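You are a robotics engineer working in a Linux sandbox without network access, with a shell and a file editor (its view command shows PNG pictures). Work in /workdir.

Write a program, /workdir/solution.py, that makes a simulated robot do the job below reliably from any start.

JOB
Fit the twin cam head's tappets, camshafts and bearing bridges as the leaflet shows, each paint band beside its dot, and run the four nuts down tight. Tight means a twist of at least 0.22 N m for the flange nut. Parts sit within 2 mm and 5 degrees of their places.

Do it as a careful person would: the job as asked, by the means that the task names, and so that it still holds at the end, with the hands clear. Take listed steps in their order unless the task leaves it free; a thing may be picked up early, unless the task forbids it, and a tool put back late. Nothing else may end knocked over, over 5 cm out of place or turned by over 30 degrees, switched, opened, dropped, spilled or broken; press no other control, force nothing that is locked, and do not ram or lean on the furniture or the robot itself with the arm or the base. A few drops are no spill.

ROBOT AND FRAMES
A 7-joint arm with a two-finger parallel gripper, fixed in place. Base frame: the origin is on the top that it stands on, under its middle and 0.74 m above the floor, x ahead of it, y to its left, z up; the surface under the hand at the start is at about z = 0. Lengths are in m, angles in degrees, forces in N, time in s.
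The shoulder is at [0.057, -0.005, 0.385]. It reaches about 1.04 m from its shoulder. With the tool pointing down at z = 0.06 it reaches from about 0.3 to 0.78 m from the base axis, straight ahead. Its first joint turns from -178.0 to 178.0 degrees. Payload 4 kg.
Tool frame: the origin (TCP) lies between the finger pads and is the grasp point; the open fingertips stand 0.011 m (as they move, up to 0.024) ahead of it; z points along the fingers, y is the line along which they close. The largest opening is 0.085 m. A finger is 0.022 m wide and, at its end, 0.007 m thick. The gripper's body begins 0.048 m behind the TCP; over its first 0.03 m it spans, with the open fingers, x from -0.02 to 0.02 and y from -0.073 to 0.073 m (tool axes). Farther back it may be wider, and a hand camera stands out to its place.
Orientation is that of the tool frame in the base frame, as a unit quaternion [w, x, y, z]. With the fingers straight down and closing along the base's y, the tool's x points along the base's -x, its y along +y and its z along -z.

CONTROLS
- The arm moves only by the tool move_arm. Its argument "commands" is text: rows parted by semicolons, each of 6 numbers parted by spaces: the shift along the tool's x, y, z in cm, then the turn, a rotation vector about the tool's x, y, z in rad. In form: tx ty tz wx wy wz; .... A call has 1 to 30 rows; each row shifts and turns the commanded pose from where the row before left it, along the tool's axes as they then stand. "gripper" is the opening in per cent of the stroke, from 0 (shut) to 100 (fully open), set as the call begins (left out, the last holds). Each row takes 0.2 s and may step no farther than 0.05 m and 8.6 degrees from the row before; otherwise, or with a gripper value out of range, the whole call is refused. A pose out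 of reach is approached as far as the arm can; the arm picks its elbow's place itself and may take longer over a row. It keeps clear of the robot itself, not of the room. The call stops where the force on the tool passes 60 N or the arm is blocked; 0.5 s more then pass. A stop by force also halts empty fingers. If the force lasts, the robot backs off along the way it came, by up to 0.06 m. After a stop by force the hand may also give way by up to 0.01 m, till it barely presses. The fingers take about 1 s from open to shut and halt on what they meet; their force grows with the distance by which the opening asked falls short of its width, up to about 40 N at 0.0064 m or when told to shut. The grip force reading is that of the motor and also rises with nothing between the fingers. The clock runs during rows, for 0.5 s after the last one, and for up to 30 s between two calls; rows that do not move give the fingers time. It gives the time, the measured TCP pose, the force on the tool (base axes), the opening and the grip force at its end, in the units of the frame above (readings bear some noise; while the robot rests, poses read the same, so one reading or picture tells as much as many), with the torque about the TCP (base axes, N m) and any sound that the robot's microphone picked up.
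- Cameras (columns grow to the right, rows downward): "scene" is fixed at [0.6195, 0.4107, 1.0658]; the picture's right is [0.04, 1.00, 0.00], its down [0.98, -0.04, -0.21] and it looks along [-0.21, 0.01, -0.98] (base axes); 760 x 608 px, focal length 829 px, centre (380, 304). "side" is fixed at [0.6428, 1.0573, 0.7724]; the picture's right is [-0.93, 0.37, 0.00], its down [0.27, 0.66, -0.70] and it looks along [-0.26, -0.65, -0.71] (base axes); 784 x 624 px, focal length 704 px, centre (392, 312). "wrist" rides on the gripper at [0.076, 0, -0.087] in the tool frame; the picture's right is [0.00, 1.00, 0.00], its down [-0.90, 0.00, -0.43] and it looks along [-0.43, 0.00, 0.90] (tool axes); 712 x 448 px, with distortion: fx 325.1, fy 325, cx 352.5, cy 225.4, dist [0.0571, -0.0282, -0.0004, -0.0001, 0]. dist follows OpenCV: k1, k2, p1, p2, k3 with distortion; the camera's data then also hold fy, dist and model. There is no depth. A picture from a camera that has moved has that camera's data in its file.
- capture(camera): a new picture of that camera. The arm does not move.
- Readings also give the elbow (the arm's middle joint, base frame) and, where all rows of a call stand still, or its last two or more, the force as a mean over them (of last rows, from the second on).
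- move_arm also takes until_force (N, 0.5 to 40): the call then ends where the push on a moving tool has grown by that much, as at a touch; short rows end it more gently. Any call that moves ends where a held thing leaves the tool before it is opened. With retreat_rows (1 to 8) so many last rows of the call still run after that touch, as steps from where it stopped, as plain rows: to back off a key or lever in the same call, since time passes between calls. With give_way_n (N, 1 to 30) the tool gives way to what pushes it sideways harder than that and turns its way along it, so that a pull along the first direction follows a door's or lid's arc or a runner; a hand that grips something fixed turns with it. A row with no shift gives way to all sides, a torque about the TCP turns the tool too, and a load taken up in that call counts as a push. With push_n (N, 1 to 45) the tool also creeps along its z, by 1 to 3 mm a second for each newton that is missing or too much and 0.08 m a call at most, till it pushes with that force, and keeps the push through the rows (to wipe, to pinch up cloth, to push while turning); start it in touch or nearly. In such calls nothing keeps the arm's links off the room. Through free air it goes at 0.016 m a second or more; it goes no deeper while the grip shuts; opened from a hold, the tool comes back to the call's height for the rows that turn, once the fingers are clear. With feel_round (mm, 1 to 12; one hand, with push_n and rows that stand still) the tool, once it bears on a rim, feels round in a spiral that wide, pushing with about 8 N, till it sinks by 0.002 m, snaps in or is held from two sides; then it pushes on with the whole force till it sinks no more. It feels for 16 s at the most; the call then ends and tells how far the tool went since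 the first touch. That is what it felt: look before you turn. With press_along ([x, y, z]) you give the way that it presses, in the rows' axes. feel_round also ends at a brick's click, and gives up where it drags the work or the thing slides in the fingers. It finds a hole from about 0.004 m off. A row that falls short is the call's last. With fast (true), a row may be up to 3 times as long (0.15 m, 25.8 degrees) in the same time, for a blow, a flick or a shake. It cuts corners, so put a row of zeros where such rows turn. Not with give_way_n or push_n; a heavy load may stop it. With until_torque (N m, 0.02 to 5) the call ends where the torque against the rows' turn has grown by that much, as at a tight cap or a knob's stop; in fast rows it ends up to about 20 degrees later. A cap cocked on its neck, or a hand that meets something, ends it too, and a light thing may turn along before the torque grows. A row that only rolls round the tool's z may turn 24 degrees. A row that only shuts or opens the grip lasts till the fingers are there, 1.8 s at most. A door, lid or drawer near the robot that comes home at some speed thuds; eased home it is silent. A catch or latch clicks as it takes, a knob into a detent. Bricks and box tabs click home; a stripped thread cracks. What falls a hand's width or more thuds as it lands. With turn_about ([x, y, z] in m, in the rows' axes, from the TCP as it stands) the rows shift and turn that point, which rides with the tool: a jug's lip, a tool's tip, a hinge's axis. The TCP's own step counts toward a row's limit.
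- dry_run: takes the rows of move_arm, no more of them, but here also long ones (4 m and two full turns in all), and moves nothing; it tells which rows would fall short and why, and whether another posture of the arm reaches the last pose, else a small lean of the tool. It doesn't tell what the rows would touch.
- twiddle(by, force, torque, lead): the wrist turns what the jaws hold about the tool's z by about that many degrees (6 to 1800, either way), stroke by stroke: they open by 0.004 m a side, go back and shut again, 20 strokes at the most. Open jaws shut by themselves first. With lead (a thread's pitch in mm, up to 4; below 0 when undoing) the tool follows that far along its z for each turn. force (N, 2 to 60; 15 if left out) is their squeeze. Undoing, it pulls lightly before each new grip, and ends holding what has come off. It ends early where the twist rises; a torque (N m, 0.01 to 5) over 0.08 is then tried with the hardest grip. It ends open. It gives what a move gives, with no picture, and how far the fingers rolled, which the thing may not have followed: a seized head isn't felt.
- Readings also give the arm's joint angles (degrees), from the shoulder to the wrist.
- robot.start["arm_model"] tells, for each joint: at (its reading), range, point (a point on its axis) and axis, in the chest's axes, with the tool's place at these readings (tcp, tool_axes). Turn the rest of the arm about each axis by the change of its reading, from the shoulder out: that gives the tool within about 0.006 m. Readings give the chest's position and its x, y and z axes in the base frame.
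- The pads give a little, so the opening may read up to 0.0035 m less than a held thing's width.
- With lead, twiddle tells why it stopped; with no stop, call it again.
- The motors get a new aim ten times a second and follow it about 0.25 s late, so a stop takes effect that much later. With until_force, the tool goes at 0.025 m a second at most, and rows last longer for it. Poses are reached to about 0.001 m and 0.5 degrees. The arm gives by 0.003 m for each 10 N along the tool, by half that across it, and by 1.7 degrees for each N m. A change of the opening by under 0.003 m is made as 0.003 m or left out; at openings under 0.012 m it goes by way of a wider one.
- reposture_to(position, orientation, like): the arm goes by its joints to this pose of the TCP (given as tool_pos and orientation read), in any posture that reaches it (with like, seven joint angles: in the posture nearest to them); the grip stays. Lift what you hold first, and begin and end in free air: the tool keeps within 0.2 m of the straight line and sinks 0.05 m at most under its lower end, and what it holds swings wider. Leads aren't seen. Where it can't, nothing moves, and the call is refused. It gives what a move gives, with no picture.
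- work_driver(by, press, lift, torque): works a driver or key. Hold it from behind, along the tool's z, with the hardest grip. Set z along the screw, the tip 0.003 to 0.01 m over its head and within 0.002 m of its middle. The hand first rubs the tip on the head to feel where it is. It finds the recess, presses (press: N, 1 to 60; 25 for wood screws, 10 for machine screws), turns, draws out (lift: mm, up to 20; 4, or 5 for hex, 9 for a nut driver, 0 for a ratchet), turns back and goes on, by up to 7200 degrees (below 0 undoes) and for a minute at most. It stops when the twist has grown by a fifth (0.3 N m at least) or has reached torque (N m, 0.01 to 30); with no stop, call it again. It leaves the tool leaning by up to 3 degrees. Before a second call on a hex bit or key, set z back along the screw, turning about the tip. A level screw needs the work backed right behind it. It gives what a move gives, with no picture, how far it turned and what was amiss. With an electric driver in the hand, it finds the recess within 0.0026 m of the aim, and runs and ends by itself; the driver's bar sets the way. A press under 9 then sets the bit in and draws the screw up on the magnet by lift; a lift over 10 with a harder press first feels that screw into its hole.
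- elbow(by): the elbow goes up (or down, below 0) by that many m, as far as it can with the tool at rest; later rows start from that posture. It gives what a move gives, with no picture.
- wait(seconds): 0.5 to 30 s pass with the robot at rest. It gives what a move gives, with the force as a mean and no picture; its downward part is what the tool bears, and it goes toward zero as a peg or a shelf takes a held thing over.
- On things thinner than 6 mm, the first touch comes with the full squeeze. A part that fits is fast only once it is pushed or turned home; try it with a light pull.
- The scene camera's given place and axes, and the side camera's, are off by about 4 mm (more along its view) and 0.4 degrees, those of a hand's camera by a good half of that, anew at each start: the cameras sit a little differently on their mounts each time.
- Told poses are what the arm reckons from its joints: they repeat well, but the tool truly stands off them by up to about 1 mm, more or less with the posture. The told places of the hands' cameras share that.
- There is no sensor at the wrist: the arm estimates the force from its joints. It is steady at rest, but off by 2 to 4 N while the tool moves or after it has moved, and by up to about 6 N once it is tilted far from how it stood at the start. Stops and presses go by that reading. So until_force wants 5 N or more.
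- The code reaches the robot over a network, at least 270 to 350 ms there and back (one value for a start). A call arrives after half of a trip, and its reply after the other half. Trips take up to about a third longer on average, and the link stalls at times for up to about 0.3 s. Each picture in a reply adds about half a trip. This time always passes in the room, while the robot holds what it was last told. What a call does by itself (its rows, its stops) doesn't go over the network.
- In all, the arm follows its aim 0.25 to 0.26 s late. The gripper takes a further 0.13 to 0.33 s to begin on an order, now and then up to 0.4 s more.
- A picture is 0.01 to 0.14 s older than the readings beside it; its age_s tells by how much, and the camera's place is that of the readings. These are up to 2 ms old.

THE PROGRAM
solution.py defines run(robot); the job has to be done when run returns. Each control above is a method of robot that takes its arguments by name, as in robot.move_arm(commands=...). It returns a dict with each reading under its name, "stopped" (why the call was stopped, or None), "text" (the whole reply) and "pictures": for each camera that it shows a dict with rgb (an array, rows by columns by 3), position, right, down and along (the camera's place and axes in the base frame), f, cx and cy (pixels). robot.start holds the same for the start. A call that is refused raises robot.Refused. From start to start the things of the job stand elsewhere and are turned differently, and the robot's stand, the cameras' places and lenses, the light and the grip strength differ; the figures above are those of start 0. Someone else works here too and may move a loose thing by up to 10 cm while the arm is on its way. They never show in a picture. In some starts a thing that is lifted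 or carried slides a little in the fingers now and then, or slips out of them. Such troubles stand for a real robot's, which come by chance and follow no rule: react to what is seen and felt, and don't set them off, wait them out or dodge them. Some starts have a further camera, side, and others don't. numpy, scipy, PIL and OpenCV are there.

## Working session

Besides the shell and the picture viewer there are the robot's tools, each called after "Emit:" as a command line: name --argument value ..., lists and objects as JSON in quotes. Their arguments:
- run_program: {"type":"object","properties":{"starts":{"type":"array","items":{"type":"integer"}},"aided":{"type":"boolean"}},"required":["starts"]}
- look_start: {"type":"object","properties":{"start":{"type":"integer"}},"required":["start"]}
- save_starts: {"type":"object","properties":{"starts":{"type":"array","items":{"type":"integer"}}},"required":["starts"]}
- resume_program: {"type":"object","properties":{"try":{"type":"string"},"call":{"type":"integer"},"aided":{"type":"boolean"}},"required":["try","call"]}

Start 0 reads:
clock: 0.0
tool_pos: [0.4508, 0.0926, 0.3581]
orientation: [0.001, 0.0, 1.0, 0.001]
wrist_force: [0.0, 0.0, 0.0]
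torque: [0.0, 0.0, 0.0]
finger_gap: 0.0852
gripper_force: 0.1
joint angles: [-32.5, 31.5, -70.8, 96.1, 30.8, 74.7, 135.9]
elbow: [0.2359, -0.124, 0.7471]
chest position: [-0.0, 0.0, 0.3848]
chest axes: [[1.0, 0.0, 0.0], [0.0, 1.0, 0.0], [0.0, 0.0, 1.0]]
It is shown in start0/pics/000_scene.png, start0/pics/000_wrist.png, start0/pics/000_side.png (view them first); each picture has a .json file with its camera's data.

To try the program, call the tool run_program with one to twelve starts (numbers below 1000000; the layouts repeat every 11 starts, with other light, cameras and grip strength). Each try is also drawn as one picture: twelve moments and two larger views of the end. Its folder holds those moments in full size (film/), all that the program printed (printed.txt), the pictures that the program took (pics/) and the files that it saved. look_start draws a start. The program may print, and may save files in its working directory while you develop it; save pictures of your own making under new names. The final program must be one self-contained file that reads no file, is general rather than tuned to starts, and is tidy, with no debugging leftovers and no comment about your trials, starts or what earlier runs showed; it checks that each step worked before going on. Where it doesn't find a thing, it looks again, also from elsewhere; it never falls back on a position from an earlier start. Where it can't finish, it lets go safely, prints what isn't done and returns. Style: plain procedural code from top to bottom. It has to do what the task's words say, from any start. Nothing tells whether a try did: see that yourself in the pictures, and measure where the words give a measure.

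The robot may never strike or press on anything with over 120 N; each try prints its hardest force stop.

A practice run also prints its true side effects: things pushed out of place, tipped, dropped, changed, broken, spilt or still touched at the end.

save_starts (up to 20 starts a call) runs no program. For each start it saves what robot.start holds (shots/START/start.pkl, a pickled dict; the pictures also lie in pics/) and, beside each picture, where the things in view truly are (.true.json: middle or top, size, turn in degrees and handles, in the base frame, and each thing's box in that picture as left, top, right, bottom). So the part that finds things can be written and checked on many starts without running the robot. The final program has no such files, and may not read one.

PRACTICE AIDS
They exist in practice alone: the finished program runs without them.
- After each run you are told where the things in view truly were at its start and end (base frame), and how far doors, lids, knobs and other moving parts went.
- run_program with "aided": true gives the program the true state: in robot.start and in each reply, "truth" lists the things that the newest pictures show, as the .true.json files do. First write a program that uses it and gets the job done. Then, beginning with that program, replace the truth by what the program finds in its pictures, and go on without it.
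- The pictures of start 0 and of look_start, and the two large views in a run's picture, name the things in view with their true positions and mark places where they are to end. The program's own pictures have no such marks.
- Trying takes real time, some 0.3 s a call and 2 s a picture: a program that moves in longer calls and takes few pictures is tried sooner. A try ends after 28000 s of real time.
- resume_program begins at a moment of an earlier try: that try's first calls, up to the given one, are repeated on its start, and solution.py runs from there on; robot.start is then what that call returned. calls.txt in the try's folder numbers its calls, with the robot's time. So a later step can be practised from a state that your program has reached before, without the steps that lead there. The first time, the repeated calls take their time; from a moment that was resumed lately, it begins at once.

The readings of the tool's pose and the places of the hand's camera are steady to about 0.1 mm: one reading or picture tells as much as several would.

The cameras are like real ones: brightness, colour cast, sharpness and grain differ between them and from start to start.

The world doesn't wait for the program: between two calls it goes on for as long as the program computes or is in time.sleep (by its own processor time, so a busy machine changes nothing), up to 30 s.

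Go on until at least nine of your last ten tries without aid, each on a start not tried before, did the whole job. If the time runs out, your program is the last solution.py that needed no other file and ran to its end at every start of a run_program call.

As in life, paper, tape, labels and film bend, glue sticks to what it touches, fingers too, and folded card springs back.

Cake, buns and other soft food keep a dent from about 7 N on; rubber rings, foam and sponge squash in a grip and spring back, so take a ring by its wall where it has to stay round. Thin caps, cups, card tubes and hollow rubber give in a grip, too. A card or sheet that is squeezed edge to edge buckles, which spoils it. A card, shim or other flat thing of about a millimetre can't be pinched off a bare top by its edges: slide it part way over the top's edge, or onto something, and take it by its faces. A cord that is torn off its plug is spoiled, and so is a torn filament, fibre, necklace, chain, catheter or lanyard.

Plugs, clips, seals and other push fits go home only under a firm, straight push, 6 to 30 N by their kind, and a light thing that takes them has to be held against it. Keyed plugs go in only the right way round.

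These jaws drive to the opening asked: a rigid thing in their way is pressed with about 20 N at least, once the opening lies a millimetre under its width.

```bash
cd /workdir; ls -laR . | head -50; for f in start0/pics/*.json; do echo $f; cat $f; echo; done; nproc; python3 -V; pip list 2>/dev/null
```

```text
.:
total 16
drwxr-xr-x  4 agent agent 4096 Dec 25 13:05 .
drwxr-xr-x 22 root  root  4096 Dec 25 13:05 ..
drwxr-xr-x  2 agent agent 4096 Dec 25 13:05 pics
drwxr-xr-x  3 agent agent 4096 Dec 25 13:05 start0

./pics:
total 8
drwxr-xr-x 2 agent agent 4096 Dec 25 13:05 .
drwxr-xr-x 4 agent agent 4096 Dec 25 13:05 ..

./start0:
total 12
drwxr-xr-x 3 agent agent 4096 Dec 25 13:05 .
drwxr-xr-x 4 agent agent 4096 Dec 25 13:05 ..
drwxr-xr-x 2 agent agent 4096 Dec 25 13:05 pics

./start0/pics:
total 1916
drwxr-xr-x 2 agent agent   4096 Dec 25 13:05 .
drwxr-xr-x 3 agent agent   4096 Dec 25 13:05 ..
-rw-r--r-- 1 agent agent    195 Jan  1  1970 000_scene.json
-rw-r--r-- 1 agent agent 701269 Jan  1  1970 000_scene.png
-rw-r--r-- 1 agent agent    198 Jan  1  1970 000_side.json
-rw-r--r-- 1 agent agent 808133 Jan  1  1970 000_side.png
-rw-r--r-- 1 agent agent    273 Jan  1  1970 000_wrist.json
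-rw-r--r-- 1 agent agent 422136 Jan  1  1970 000_wrist.png
start0/pics/000_scene.json
{"position": [0.6195, 0.4107, 1.0658], "right": [0.037, 0.9993, 0.0], "down": [0.9773, -0.0362, -0.2085], "along": [-0.2084, 0.0077, -0.978], "f": 829.1, "cx": 380.0, "cy": 304.0, "age_s": 0.051}
start0/pics/000_side.json
{"position": [0.6428, 1.0573, 0.7724], "right": [-0.9272, 0.3746, 0.0], "down": [0.2673, 0.6615, -0.7007], "along": [-0.2625, -0.6497, -0.7134], "f": 704.5, "cx": 392.0, "cy": 312.0, "age_s": 0.033}
start0/pics/000_wrist.json
{"position": [0.3748, 0.0922, 0.4437], "right": [-0.0, 1.0, 0.0005], "down": [0.9015, -0.0002, 0.4328], "along": [0.4328, 0.0005, -0.9015], "f": 325.1, "cx": 352.5, "cy": 225.4, "fy": 325.0, "dist": [0.0571, -0.0282, -0.0004, -0.0001, 0], "model": "radial", "age_s": 0.025}
2
Python 3.13.15
```

View /workdir/start0/pics/000_scene.png

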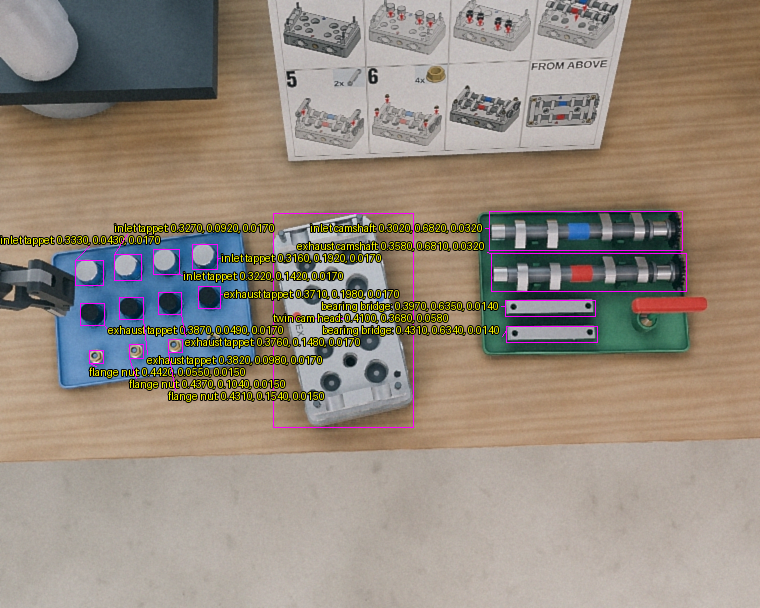

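View /workdir/start0/pics/000_wrist.png

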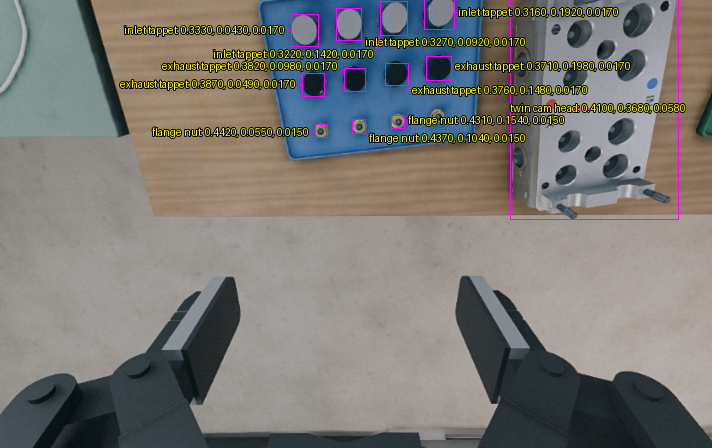

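View /workdir/start0/pics/000_side.png

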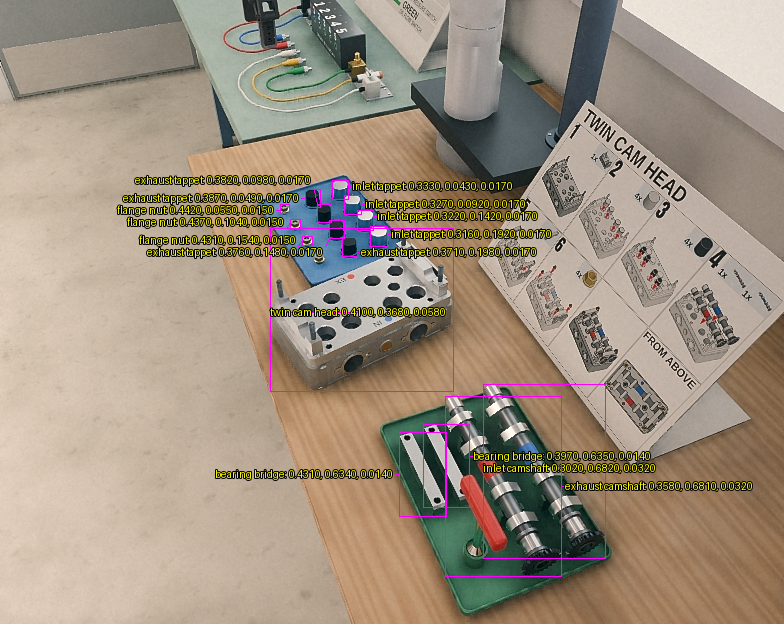

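Emit:
save_starts --starts '[0,1,2,3,4,5,6,7,8,9,10,11,12,13,14,15,16,17,18,19]'

```text
shots/0: start.pkl, pics/000_scene.true.json, pics/000_wrist.true.json, pics/000_side.true.json
shots/1: start.pkl, pics/000_scene.true.json, pics/000_wrist.true.json, pics/000_side.true.json
shots/2: start.pkl, pics/000_scene.true.json, pics/000_wrist.true.json, pics/000_side.true.json
shots/3: start.pkl, pics/000_scene.true.json, pics/000_wrist.true.json, pics/000_side.true.json
shots/4: start.pkl, pics/000_scene.true.json, pics/000_wrist.true.json, pics/000_side.true.json
shots/5: start.pkl, pics/000_scene.true.json, pics/000_wrist.true.json, pics/000_side.true.json
shots/6: start.pkl, pics/000_scene.true.json, pics/000_wrist.true.json, pics/000_side.true.json
shots/7: start.pkl, pics/000_scene.true.json, pics/000_wrist.true.json, pics/000_side.true.json
shots/8: start.pkl, pics/000_scene.true.json, pics/000_wrist.true.json, pics/000_side.true.json
shots/9: start.pkl, pics/000_scene.true.json, pics/000_wrist.true.json, pics/000_side.true.json
shots/10: start.pkl, pics/000_scene.true.json, pics/000_wrist.true.json, pics/000_side.true.json
shots/11: start.pkl, pics/000_scene.true.json, pics/000_wrist.true.json, pics/000_side.true.json
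shots/12: start.pkl, pics/000_scene.true.json, pics/000_wrist.true.json, pics/000_side.true.json
shots/13: start.pkl, pics/000_scene.true.json, pics/000_wrist.true.json, pics/000_side.true.json
shots/14: start.pkl, pics/000_scene.true.json, pics/000_wrist.true.json, pics/000_side.true.json
shots/15: start.pkl, pics/000_scene.true.json, pics/000_wrist.true.json, pics/000_side.true.json
shots/16: start.pkl, pics/000_scene.true.json, pics/000_wrist.true.json, pics/000_side.true.json
shots/17: start.pkl, pics/000_scene.true.json, pics/000_wrist.true.json, pics/000_side.true.json
shots/18: start.pkl, pics/000_scene.true.json, pics/000_wrist.true.json, pics/000_side.true.json
shots/19: start.pkl, pics/000_scene.true.json, pics/000_wrist.true.json, pics/000_side.true.json
```

```bash
cd /workdir; ls -R shots/0; cat shots/0/pics/000_scene.true.json; echo; python3 -c "
import pickle
d=pickle.load(open('shots/0/start.pkl','rb'))
for k,v in d.items():
    if k=='pictures':
        for c,p in v.items(): print(c,{a:(b if a!='rgb' else b.shape) for a,b in p.items()})
    else: print(k,':',v)
"
```

```text
shots/0:
pics
start.pkl

shots/0/pics:
000_scene.json
000_scene.png
000_scene.true.json
000_side.json
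000_side.png
000_side.true.json
000_wrist.json
000_wrist.png
000_wrist.true.json
{"time_s": 0.0, "things": [{"name": "twin cam head", "centre": [0.41, 0.368, 0.058], "size": [0.24, 0.13, 0.115], "yaw": 11.0, "tilt": 0, "foot_top_z": [0.0, 0.115], "box": [273, 213, 413, 427]}, {"name": "inlet tappet", "centre": [0.333, 0.043, 0.017], "size": [0.028, 0.028, 0.024], "yaw": 96.0, "tilt": 0, "foot_top_z": [0.005, 0.029], "box": [75, 260, 103, 285]}, {"name": "inlet tappet", "centre": [0.327, 0.092, 0.017], "size": [0.028, 0.028, 0.024], "yaw": 96.0, "tilt": 0, "foot_top_z": [0.005, 0.029], "box": [114, 254, 141, 280]}, {"name": "inlet tappet", "centre": [0.322, 0.142, 0.017], "size": [0.028, 0.028, 0.024], "yaw": 96.0, "tilt": 0, "foot_top_z": [0.005, 0.029], "box": [153, 249, 179, 274]}, {"name": "inlet tappet", "centre": [0.316, 0.192, 0.017], "size": [0.028, 0.028, 0.024], "yaw": 96.0, "tilt": 0, "foot_top_z": [0.005, 0.029], "box": [192, 244, 217, 269]}, {"name": "inlet camshaft", "centre": [0.302, 0.682, 0.032], "size": [0.239, 0.047, 0.047], "yaw": 89.0, "tilt": 1, "foot_top_z": [0.008, 0.056], "box": [489, 211, 682, 250]}, {"name": "exhaust tappet", "centre": [0.387, 0.049, 0.017], "size": [0.024, 0.024, 0.024], "yaw": 96.0, "tilt": 0, "foot_top_z": [0.005, 0.029], "box": [80, 303, 104, 325]}, {"name": "exhaust tappet", "centre": [0.382, 0.098, 0.017], "size": [0.024, 0.024, 0.024], "yaw": 96.0, "tilt": 0, "foot_top_z": [0.005, 0.029], "box": [119, 297, 143, 319]}, {"name": "exhaust tappet", "centre": [0.376, 0.148, 0.017], "size": [0.024, 0.024, 0.024], "yaw": 96.0, "tilt": 0, "foot_top_z": [0.005, 0.029], "box": [158, 292, 181, 314]}, {"name": "exhaust tappet", "centre": [0.371, 0.198, 0.017], "size": [0.024, 0.024, 0.024], "yaw": 96.0, "tilt": 0, "foot_top_z": [0.005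, 0.029], "box": [198, 286, 220, 308]}, {"name": "exhaust camshaft", "centre": [0.358, 0.681, 0.032], "size": [0.239, 0.047, 0.047], "yaw": 89.0, "tilt": 2, "foot_top_z": [0.008, 0.056], "box": [491, 253, 686, 291]}, {"name": "bearing bridge", "centre": [0.397, 0.635, 0.014], "size": [0.016, 0.112, 0.018], "yaw": -1.0, "tilt": 0, "foot_top_z": [0.005, 0.023], "box": [505, 300, 595, 316]}, {"name": "bearing bridge", "centre": [0.431, 0.634, 0.014], "size": [0.016, 0.112, 0.018], "yaw": -1.0, "tilt": 0, "foot_top_z": [0.005, 0.023], "box": [506, 326, 597, 342]}, {"name": "flange nut", "centre": [0.442, 0.055, 0.015], "size": [0.017, 0.017, 0.008], "yaw": 96.0, "tilt": 0, "foot_top_z": [0.011, 0.019], "box": [89, 350, 103, 363]}, {"name": "flange nut", "centre": [0.437, 0.104, 0.015], "size": [0.017, 0.017, 0.008], "yaw": 96.0, "tilt": 0, "foot_top_z": [0.011, 0.019], "box": [129, 344, 143, 358]}, {"name": "flange nut", "centre": [0.431, 0.154, 0.015], "size": [0.017, 0.017, 0.008], "yaw": 96.0, "tilt": 0, "foot_top_z": [0.011, 0.019], "box": [168, 339, 182, 352]}]}
stopped : None
text : clock: 0.0
tool_pos: [0.4508, 0.0926, 0.3581]
orientation: [0.001, 0.0, 1.0, 0.001]
wrist_force: [0.0, 0.0, 0.0]
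torque: [0.0, 0.0, 0.0]
finger_gap: 0.0852
gripper_force: 0.1
joint angles: [-32.5, 31.5, -70.8, 96.1, 30.8, 74.7, 135.9]
elbow: [0.2359, -0.124, 0.7471]
chest position: [-0.0, 0.0, 0.3848]
chest axes: [[1.0, 0.0, 0.0], [0.0, 1.0, 0.0], [0.0, 0.0, 1.0]]
clock : 0.0
tool_pos : [0.4508, 0.0926, 0.3581]
orientation : [0.001, 0.0, 1.0, 0.001]
wrist_force : [0.0, 0.0, 0.0]
torque : [0.0, 0.0, 0.0]
finger_gap : 0.0852
gripper_force : 0.1
joint angles : [-32.5, 31.5, -70.8, 96.1, 30.8, 74.7, 135.9]
elbow : [0.2359, -0.124, 0.7471]
chest position : [-0.0, 0.0, 0.3848]
chest axes : [[1.0, 0.0, 0.0], [0.0, 1.0, 0.0], [0.0, 0.0, 1.0]]
scene {'position': array([0.6195, 0.4107, 1.0658]), 'right': array([0.037 , 0.9993, 0.    ]), 'down': array([ 0.9773, -0.0362, -0.2085]), 'along': array([-0.2084,  0.0077, -0.978 ]), 'f': 829.1, 'cx': 380.0, 'cy': 304.0, 'age_s': 0.051, 'rgb': (608, 760, 3)}
wrist {'position': array([0.3748, 0.0922, 0.4437]), 'right': array([-0.e+00,  1.e+00,  5.e-04]), 'down': array([ 9.015e-01, -2.000e-04,  4.328e-01]), 'along': array([ 4.328e-01,  5.000e-04, -9.015e-01]), 'f': 325.1, 'cx': 352.5, 'cy': 225.4, 'fy': 325.0, 'dist': array([ 0.0571, -0.0282, -0.0004, -0.0001,  0.    ]), 'model': 'radial', 'age_s': 0.025, 'rgb': (448, 712, 3)}
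side {'position': array([0.6428, 1.0573, 0.7724]), 'right': array([-0.9272,  0.3746,  0.    ]), 'down': array([ 0.2673,  0.6615, -0.7007]), 'along': array([-0.2625, -0.6497, -0.7134]), 'f': 704.5, 'cx': 392.0, 'cy': 312.0, 'age_s': 0.033, 'rgb': (624, 784, 3)}
arm_model : {'at': [-32.54, 31.53, -70.83, 96.12, 30.8, 74.68, 135.85], 'range': [[-175.0, 175.0], [-126.0, 126.0], [-175.0, 175.0], [2.0, 145.0], [-175.0, 175.0], [-117.0, 117.0], [-175.0, 175.0]], 'point': [[0.06, 0.0, -0.1283], [0.0571, -0.0045, 0.0], [0.1464, -0.0691, 0.1794], [0.236, -0.1237, 0.3618], [0.3772, 0.0209, 0.3104], [0.4504, 0.0922, 0.2827], [0.4507, 0.0926, 0.1153]], 'axis': [[0.0, 0.0, 1.0], [0.5379, 0.843, 0.0], [-0.4408, 0.2813, -0.8524], [-0.5021, 0.7099, 0.4939], [-0.6928, -0.672, 0.2617], [-0.6963, 0.7178, -0.0003], [-0.0021, -0.0016, 1.0]], 'slides': [False, False, False, False, False, False, False], 'tcp': [0.4509, 0.0928, -0.0268], 'tool_axes': [[-1.0, 0.0003, -0.0021], [0.0003, 1.0, 0.0016], [0.0021, 0.0016, -1.0]]}
```

```bash
cd /workdir; mkdir -p w; python3 -c "
import pickle,cv2,numpy as np
ims=[];ims2=[]
for s in range(12):
    d=pickle.load(open(f'shots/{s}/start.pkl','rb'))
    print(s,d['tool_pos'],d['orientation'],list(d['pictures']),[ (p['position'],p['rgb'].shape,p['f']) for p in d['pictures'].values()])
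    im=d['pictures']['scene']['rgb'][:,:,::-1].copy()
    im=cv2.resize(im,(760,608))
    cv2.putText(im,str(s),(10,40),0,1.2,(0,0,255),3)
    ims.append(im)
for k in range(3):
    cv2.imwrite(f'w/m{k}.png',np.vstack([np.hstack(ims[4*k:4*k+2]),np.hstack(ims[4*k+2:4*k+4])]))
"
```

```text
0 [0.4508, 0.0926, 0.3581] [0.001, 0.0, 1.0, 0.001] ['scene', 'wrist', 'side'] [(array([0.6195, 0.4107, 1.0658]), (608, 760, 3), 829.1), (array([0.3748, 0.0922, 0.4437]), (448, 712, 3), 325.1), (array([0.6428, 1.0573, 0.7724]), (624, 784, 3), 704.5)]
1 [0.5409, 0.0548, 0.3499] [0.0, 0.0, 1.0, 0.0] ['scene', 'wrist', 'side'] [(array([0.5686, 0.409 , 1.0829]), (608, 760, 3), 783.3), (array([0.4653, 0.0543, 0.4362]), (448, 712, 3), 325.1), (array([1.0232, 0.8553, 1.187 ]), (624, 784, 3), 857.2)]
2 [0.4546, 0.2975, 0.356] [0.0, 0.0, 1.0, 0.0] ['scene', 'wrist', 'side'] [(array([1.0054, 0.6847, 0.7413]), (608, 760, 3), 723.9), (array([0.3797, 0.2973, 0.4416]), (448, 712, 3), 325.1), (array([-0.2053,  0.8835,  0.7413]), (624, 784, 3), 833.4)]
3 [0.5401, 0.061, 0.3118] [0.001, 0.0, 1.0, 0.001] ['scene', 'wrist', 'side'] [(array([0.5067, 1.1401, 0.6354]), (608, 760, 3), 693.3), (array([0.4651, 0.0603, 0.3973]), (448, 712, 3), 325.1), (array([ 0.9377, -0.279 ,  0.6354]), (624, 784, 3), 717.9)]
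4 [0.4387, 0.3167, 0.3672] [0.0, 0.0, 1.0, 0.0] ['scene', 'wrist', 'side'] [(array([0.993 , 0.7686, 0.6679]), (608, 760, 3), 735.9), (array([0.3627, 0.3173, 0.453 ]), (448, 712, 3), 325.1), (array([-0.1269,  0.7313,  0.9322]), (624, 784, 3), 750.1)]
5 [0.4495, 0.0974, 0.3734] [0.0, 0.0, 1.0, 0.0] ['scene', 'wrist', 'side'] [(array([0.7603, 0.3641, 1.0691]), (608, 760, 3), 784.3), (array([0.3744, 0.0978, 0.4592]), (448, 712, 3), 325.1), (array([ 0.8929, -0.6412,  0.8752]), (624, 784, 3), 857.2)]
6 [0.5563, 0.1394, 0.2697] [0.0, 0.0, 1.0, 0.0] ['scene', 'wrist', 'side'] [(array([1.0853, 1.0114, 1.0286]), (608, 760, 3), 835.2), (array([0.4812, 0.1391, 0.3554]), (448, 712, 3), 325.1), (array([-0.2716,  0.7497,  0.7995]), (624, 784, 3), 679.2)]
7 [0.1019, 0.4632, 0.3383] [0.0, 0.0, 1.0, 0.0] ['scene', 'wrist', 'side'] [(array([0.9864, 0.5939, 0.7568]), (608, 760, 3), 681.9), (array([0.0266, 0.4641, 0.4242]), (448, 712, 3), 325.1), (array([1.3273, 1.2182, 1.2104]), (624, 784, 3), 857.2)]
8 [0.3392, 0.2917, 0.2842] [0.001, -0.001, 1.0, -0.001] ['scene', 'wrist', 'side'] [(array([0.9726, 0.9164, 1.0991]), (608, 760, 3), 835.2), (array([0.2634, 0.2924, 0.3703]), (448, 712, 3), 325.1), (array([-0.2735,  0.6542,  0.8493]), (624, 784, 3), 676.7)]
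9 [0.5427, 0.0319, 0.3022] [0.001, 0.0, 1.0, 0.001] ['scene', 'wrist', 'side'] [(array([ 1.2114, -0.043 ,  0.7724]), (608, 760, 3), 742.2), (array([0.4671, 0.0324, 0.3882]), (448, 712, 3), 325.1), (array([0.2497, 1.0252, 0.9901]), (624, 784, 3), 857.2)]
10 [0.2241, 0.4016, 0.3171] [0.0, -0.001, 1.0, 0.0] ['scene', 'wrist', 'side'] [(array([0.9509, 0.8787, 0.6947]), (608, 760, 3), 721.9), (array([0.1481, 0.4021, 0.4029]), (448, 712, 3), 325.1), (array([-0.3339,  0.8538,  0.6947]), (624, 784, 3), 776.2)]
11 [0.5449, 0.0613, 0.3195] [0.0, -0.002, 1.0, 0.0] ['scene', 'wrist', 'side'] [(array([ 0.8552, -0.3354,  0.4128]), (608, 760, 3), 775.1), (array([0.4692, 0.0604, 0.4055]), (448, 712, 3), 325.1), (array([0.7202, 0.9181, 0.8696]), (624, 784, 3), 738.4)]
```

View /workdir/w/m0.png

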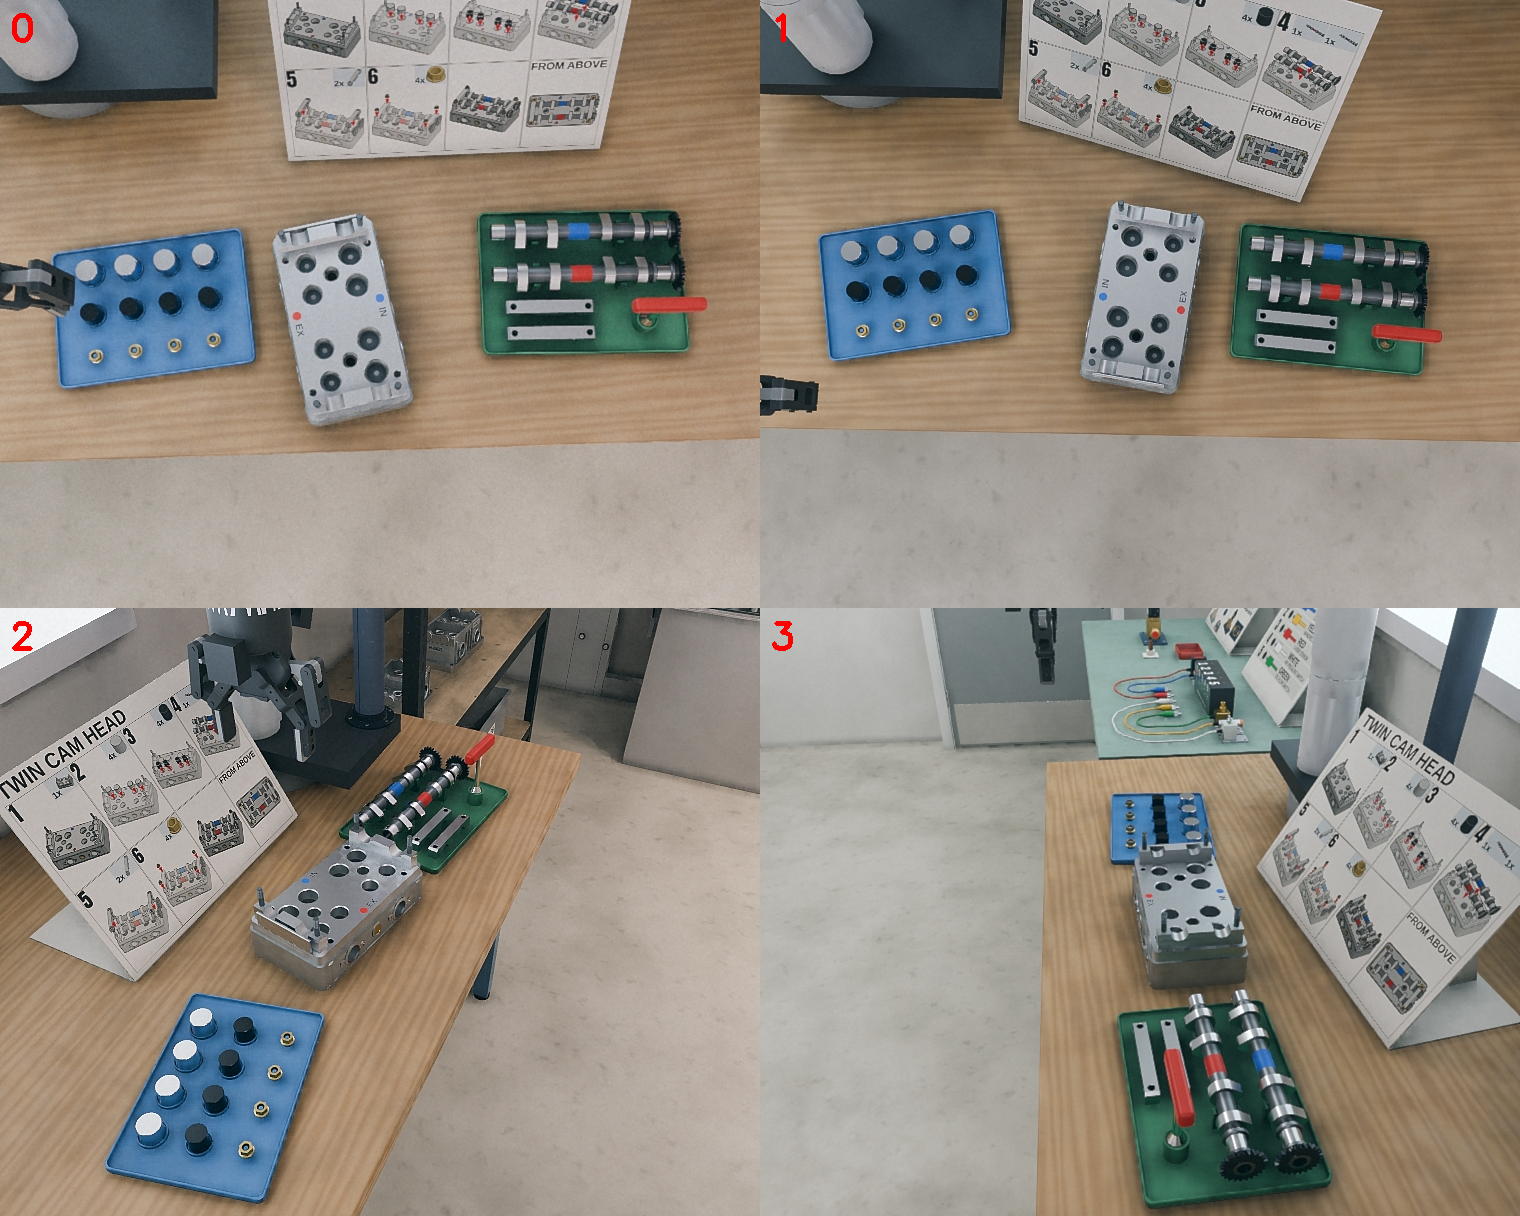

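View /workdir/w/m1.png

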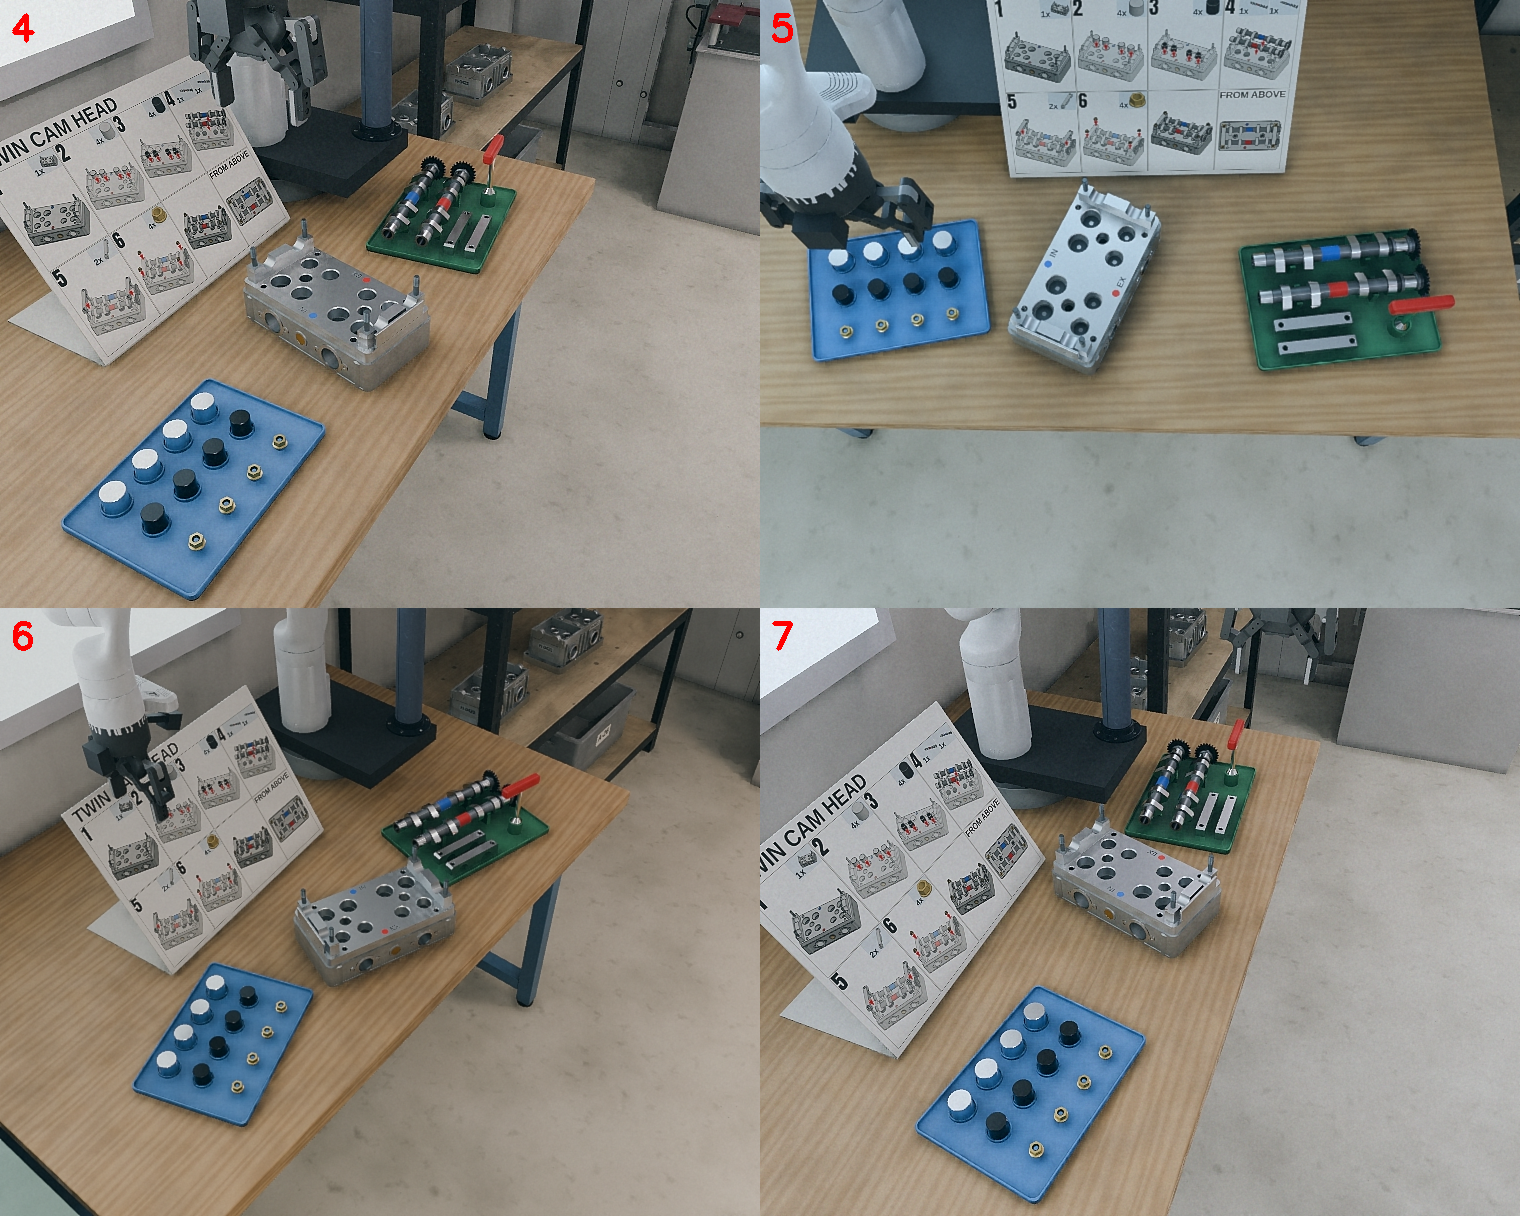

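View /workdir/w/m2.png

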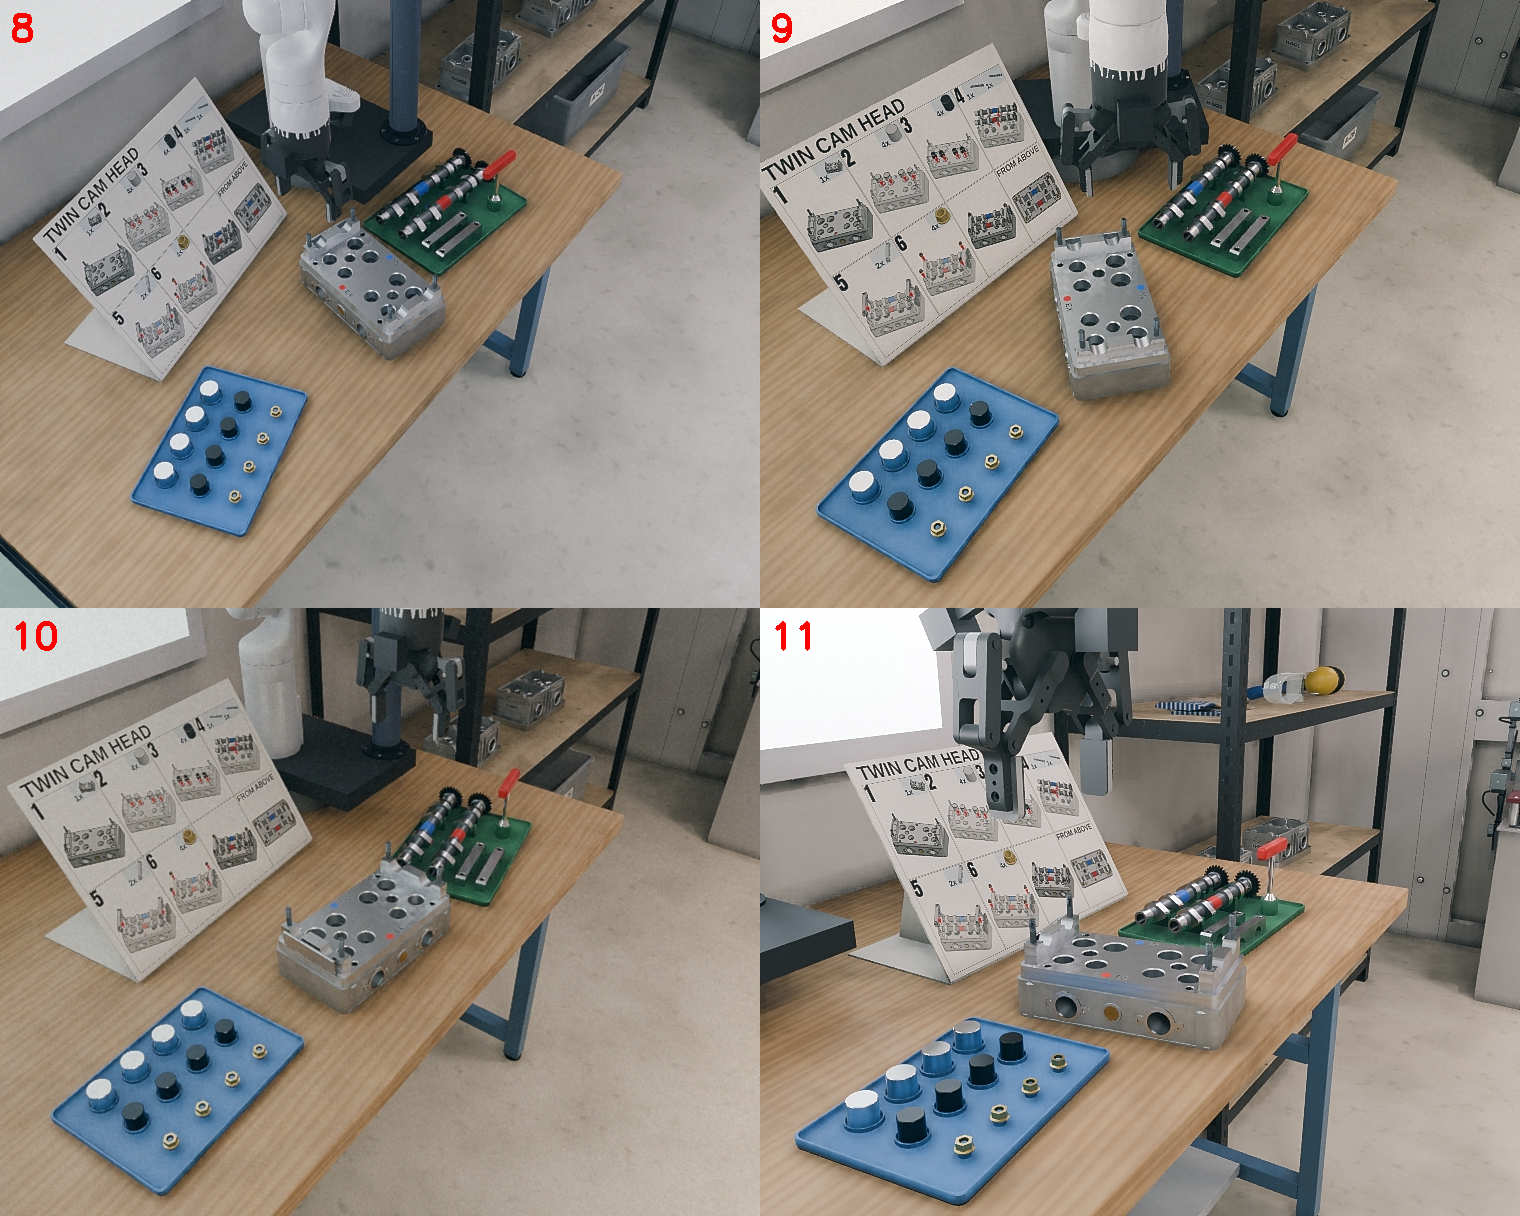

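```bash
cd /workdir; python3 -c "
import json,glob,numpy as np
names=set()
for s in range(20):
    T={}
    for f in glob.glob(f'shots/{s}/pics/*.true.json'):
        for t in json.load(open(f))['things']:
            T[(t['name'],tuple(t['centre']))]=t; names.add(t['name'])
    out=[]
    for n in ['twin cam head','inlet camshaft','exhaust camshaft','bearing bridge','inlet tappet','flange nut']:
        L=[t for (k,c),t in T.items() if k==n]
        if n in('inlet tappet','flange nut'): out.append(f'{n[:7]} {len(L)} r={[round(float(np.hypot(*t[\"centre\"][:2])),2) for t in L]} {L[0][\"centre\"]} {L[0][\"yaw\"]}')
        else: out.append(f'{n[:7]} {L[0][\"centre\"]} {L[0][\"yaw\"]}')
    print(s,' | '.join(out))
print(names)
"

```

```text
0 twin ca [0.41, 0.368, 0.058] 11.0 | inlet c [0.302, 0.682, 0.032] 89.0 | exhaust [0.358, 0.681, 0.032] 89.0 | bearing [0.397, 0.635, 0.014] -1.0 | inlet t 4 r=[0.34, 0.34, 0.35, 0.37] [0.333, 0.043, 0.017] 96.0 | flange  3 r=[0.45, 0.45, 0.46] [0.442, 0.055, 0.015] 96.0
1 twin ca [0.387, 0.413, 0.058] 171.0 | inlet c [0.318, 0.678, 0.032] 85.0 | exhaust [0.374, 0.673, 0.032] 85.0 | bearing [0.41, 0.625, 0.014] -5.0 | inlet t 4 r=[0.33, 0.32, 0.33, 0.34] [0.328, 0.011, 0.017] 100.0 | flange  3 r=[0.44, 0.44, 0.44] [0.436, 0.03, 0.015] 100.0
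2 twin ca [0.343, 0.312, 0.058] 169.0 | inlet c [0.036, 0.265, 0.032] 172.0 | exhaust [0.043, 0.32, 0.032] 172.0 | bearing [0.094, 0.353, 0.014] 82.0 | inlet t 4 r=[0.79, 0.74, 0.69, 0.64] [0.736, 0.28, 0.017] -167.0 | flange  3 r=[0.81, 0.76, 0.71] [0.711, 0.388, 0.015] -167.0
3 twin ca [0.36, 0.333, 0.058] 91.0 | inlet c [0.314, 0.629, 0.032] 92.0 | exhaust [0.37, 0.631, 0.032] 92.0 | bearing [0.411, 0.587, 0.014] 2.0 | inlet t 4 r=[0.3, 0.3, 0.31, 0.32] [0.298, -0.052, 0.017] 86.0 | flange  3 r=[0.41, 0.41, 0.42] [0.408, -0.06, 0.015] 86.0
4 twin ca [0.338, 0.327, 0.058] -102.0 | inlet c [0.014, 0.28, 0.032] -172.0 | exhaust [0.006, 0.335, 0.032] -172.0 | bearing [0.045, 0.381, 0.014] 98.0 | inlet t 4 r=[0.76, 0.71, 0.67, 0.62] [0.708, 0.281, 0.017] -179.0 | flange  3 r=[0.81, 0.76, 0.72] [0.705, 0.391, 0.015] -179.0
5 twin ca [0.363, 0.289, 0.058] 156.0 | inlet c [0.317, 0.645, 0.032] 97.0 | exhaust [0.373, 0.652, 0.032] 97.0 | bearing [0.418, 0.612, 0.014] 7.0 | inlet t 4 r=[0.34, 0.32, 0.32, 0.31] [0.333, -0.07, 0.017] 101.0 | flange  3 r=[0.44, 0.43, 0.42] [0.441, -0.049, 0.015] 101.0
6 twin ca [0.353, 0.415, 0.058] 159.0 | inlet c [0.028, 0.326, 0.032] 165.0 | exhaust [0.042, 0.38, 0.032] 165.0 | bearing [0.096, 0.407, 0.014] 75.0 | inlet t 4 r=[0.82, 0.78, 0.73, 0.68] [0.747, 0.35, 0.017] -161.0 | flange  3 r=[0.84, 0.79, 0.75] [0.711, 0.454, 0.015] -161.0
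7 twin ca [0.259, 0.321, 0.058] -107.0 | inlet c [-0.023, 0.271, 0.032] -177.0 | exhaust [-0.026, 0.327, 0.032] -177.0 | bearing [0.017, 0.37, 0.014] 93.0 | inlet t 4 r=[0.72, 0.68, 0.63, 0.59] [0.674, 0.251, 0.017] 170.0 | flange  3 r=[0.78, 0.74, 0.7] [0.693, 0.359, 0.015] 170.0
8 twin ca [0.244, 0.327, 0.058] 78.0 | inlet c [-0.013, 0.25, 0.032] 174.0 | exhaust [-0.008, 0.305, 0.032] 174.0 | bearing [0.042, 0.34, 0.014] 84.0 | inlet t 4 r=[0.76, 0.71, 0.66, 0.61] [0.698, 0.304, 0.017] -160.0 | flange  3 r=[0.78, 0.73, 0.68] [0.661, 0.407, 0.015] -160.0
9 twin ca [0.476, 0.002, 0.058] 5.0 | inlet c [0.196, 0.183, 0.032] 139.0 | exhaust [0.233, 0.225, 0.032] 139.0 | bearing [0.293, 0.225, 0.014] 49.0 | inlet t 4 r=[0.77, 0.72, 0.67, 0.62] [0.707, -0.306, 0.017] 144.0 | flange  3 r=[0.8, 0.75, 0.71] [0.771, -0.218, 0.015] 144.0
10 twin ca [0.321, 0.405, 0.058] 175.0 | inlet c [0.033, 0.323, 0.032] -169.0 | exhaust [0.022, 0.378, 0.032] -169.0 | bearing [0.058, 0.427, 0.014] 101.0 | inlet t 4 r=[0.79, 0.74, 0.69, 0.65] [0.719, 0.319, 0.017] -177.0 | flange  3 r=[0.83, 0.79, 0.74] [0.713, 0.429, 0.015] -177.0
11 twin ca [0.41, 0.368, 0.058] 11.0 | inlet c [0.302, 0.682, 0.032] 89.0 | exhaust [0.358, 0.681, 0.032] 89.0 | bearing [0.397, 0.635, 0.014] -1.0 | inlet t 4 r=[0.34, 0.34, 0.35, 0.37] [0.333, 0.043, 0.017] 96.0 | flange  3 r=[0.45, 0.45, 0.46] [0.442, 0.055, 0.015] 96.0
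12 twin ca [0.387, 0.413, 0.058] 171.0 | inlet c [0.318, 0.678, 0.032] 85.0 | exhaust [0.374, 0.673, 0.032] 85.0 | bearing [0.41, 0.625, 0.014] -5.0 | inlet t 4 r=[0.33, 0.32, 0.33, 0.34] [0.328, 0.011, 0.017] 100.0 | flange  3 r=[0.44, 0.44, 0.44] [0.436, 0.03, 0.015] 100.0
13 twin ca [0.343, 0.312, 0.058] 169.0 | inlet c [0.036, 0.265, 0.032] 172.0 | exhaust [0.043, 0.32, 0.032] 172.0 | bearing [0.094, 0.353, 0.014] 82.0 | inlet t 4 r=[0.79, 0.74, 0.69, 0.64] [0.736, 0.28, 0.017] -167.0 | flange  3 r=[0.81, 0.76, 0.71] [0.711, 0.388, 0.015] -167.0
14 twin ca [0.36, 0.333, 0.058] 91.0 | inlet c [0.314, 0.629, 0.032] 92.0 | exhaust [0.37, 0.631, 0.032] 92.0 | bearing [0.411, 0.587, 0.014] 2.0 | inlet t 4 r=[0.3, 0.3, 0.31, 0.32] [0.298, -0.052, 0.017] 86.0 | flange  3 r=[0.41, 0.41, 0.42] [0.408, -0.06, 0.015] 86.0
15 twin ca [0.338, 0.327, 0.058] -102.0 | inlet c [0.014, 0.28, 0.032] -172.0 | exhaust [0.006, 0.335, 0.032] -172.0 | bearing [0.045, 0.381, 0.014] 98.0 | inlet t 4 r=[0.76, 0.72, 0.67, 0.62] [0.708, 0.281, 0.017] -179.0 | flange  3 r=[0.81, 0.76, 0.72] [0.705, 0.391, 0.015] -179.0
16 twin ca [0.363, 0.289, 0.058] 156.0 | inlet c [0.317, 0.645, 0.032] 97.0 | exhaust [0.373, 0.652, 0.032] 97.0 | bearing [0.418, 0.612, 0.014] 7.0 | inlet t 4 r=[0.34, 0.32, 0.32, 0.31] [0.333, -0.07, 0.017] 101.0 | flange  3 r=[0.44, 0.43, 0.42] [0.441, -0.049, 0.015] 101.0
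17 twin ca [0.353, 0.415, 0.058] 159.0 | inlet c [0.028, 0.326, 0.032] 165.0 | exhaust [0.042, 0.38, 0.032] 165.0 | bearing [0.096, 0.407, 0.014] 75.0 | inlet t 4 r=[0.83, 0.78, 0.73, 0.68] [0.748, 0.35, 0.017] -161.0 | flange  3 r=[0.84, 0.79, 0.75] [0.711, 0.453, 0.015] -161.0
18 twin ca [0.259, 0.321, 0.058] -107.0 | inlet c [-0.023, 0.271, 0.032] -177.0 | exhaust [-0.026, 0.327, 0.032] -177.0 | bearing [0.017, 0.37, 0.014] 93.0 | inlet t 4 r=[0.72, 0.68, 0.63, 0.59] [0.674, 0.251, 0.017] 170.0 | flange  3 r=[0.78, 0.74, 0.7] [0.693, 0.359, 0.015] 170.0
19 twin ca [0.244, 0.327, 0.058] 78.0 | inlet c [-0.013, 0.25, 0.032] 174.0 | exhaust [-0.008, 0.305, 0.032] 174.0 | bearing [0.042, 0.34, 0.014] 84.0 | inlet t 4 r=[0.76, 0.71, 0.66, 0.61] [0.698, 0.304, 0.017] -160.0 | flange  3 r=[0.78, 0.73, 0.68] [0.661, 0.407, 0.015] -160.0
{'inlet tappet', 'exhaust camshaft', 'flange nut', 'twin cam head', 'exhaust tappet', 'bearing bridge', 'inlet camshaft'}
```

Emit:
look_start --start 2

```text
clock: 0.0
tool_pos: [0.4546, 0.2975, 0.356]
orientation: [0.0, 0.0, 1.0, 0.0]
wrist_force: [0.0, 0.0, 0.0]
torque: [0.0, 0.0, 0.0]
finger_gap: 0.0851
gripper_force: 0.1
joint angles: [30.4, 28.0, -10.3, 79.4, 5.0, 73.0, 139.0]
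elbow: [0.232, 0.095, 0.7571]
chest position: [0.0001, -0.0, 0.3848]
chest axes: [[1.0, 0.0004, 0.0], [-0.0004, 1.0, 0.0], [0.0, 0.0, 1.0]]
pictures: runs/002_start2/pics/000_scene.png, runs/002_start2/pics/000_wrist.png, runs/002_start2/pics/000_side.png
```

View /workdir/runs/002_start2/pics/000_scene.png

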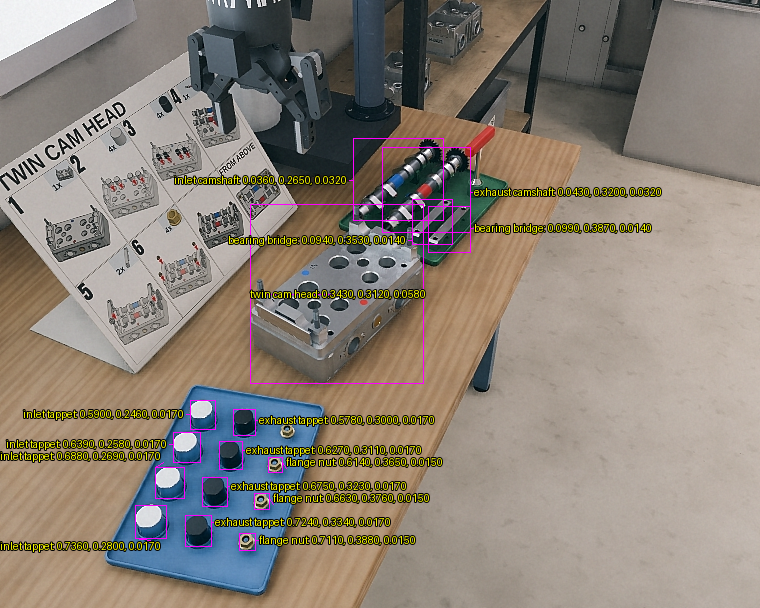

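```bash
cd /workdir; python3 -c "
import cv2,numpy as np
im=cv2.imread('shots/5/pics/000_scene.png')
a=cv2.resize(im[0:190,220:560],None,fx=4,fy=4,interpolation=cv2.INTER_CUBIC)
cv2.imwrite('w/a.png',a)
ims=[]
for s in range(12):
    im=cv2.imread(f'shots/{s}/pics/000_wrist.png'); cv2.putText(im,str(s),(10,40),0,1.2,(0,0,255),3); ims.append(cv2.resize(im,None,fx=.7,fy=.7,interpolation=cv2.INTER_AREA))
cv2.imwrite('w/b.png',np.vstack([np.hstack(ims[3*k:3*k+3]) for k in range(4)]))
"

```

```text
(no output)
```

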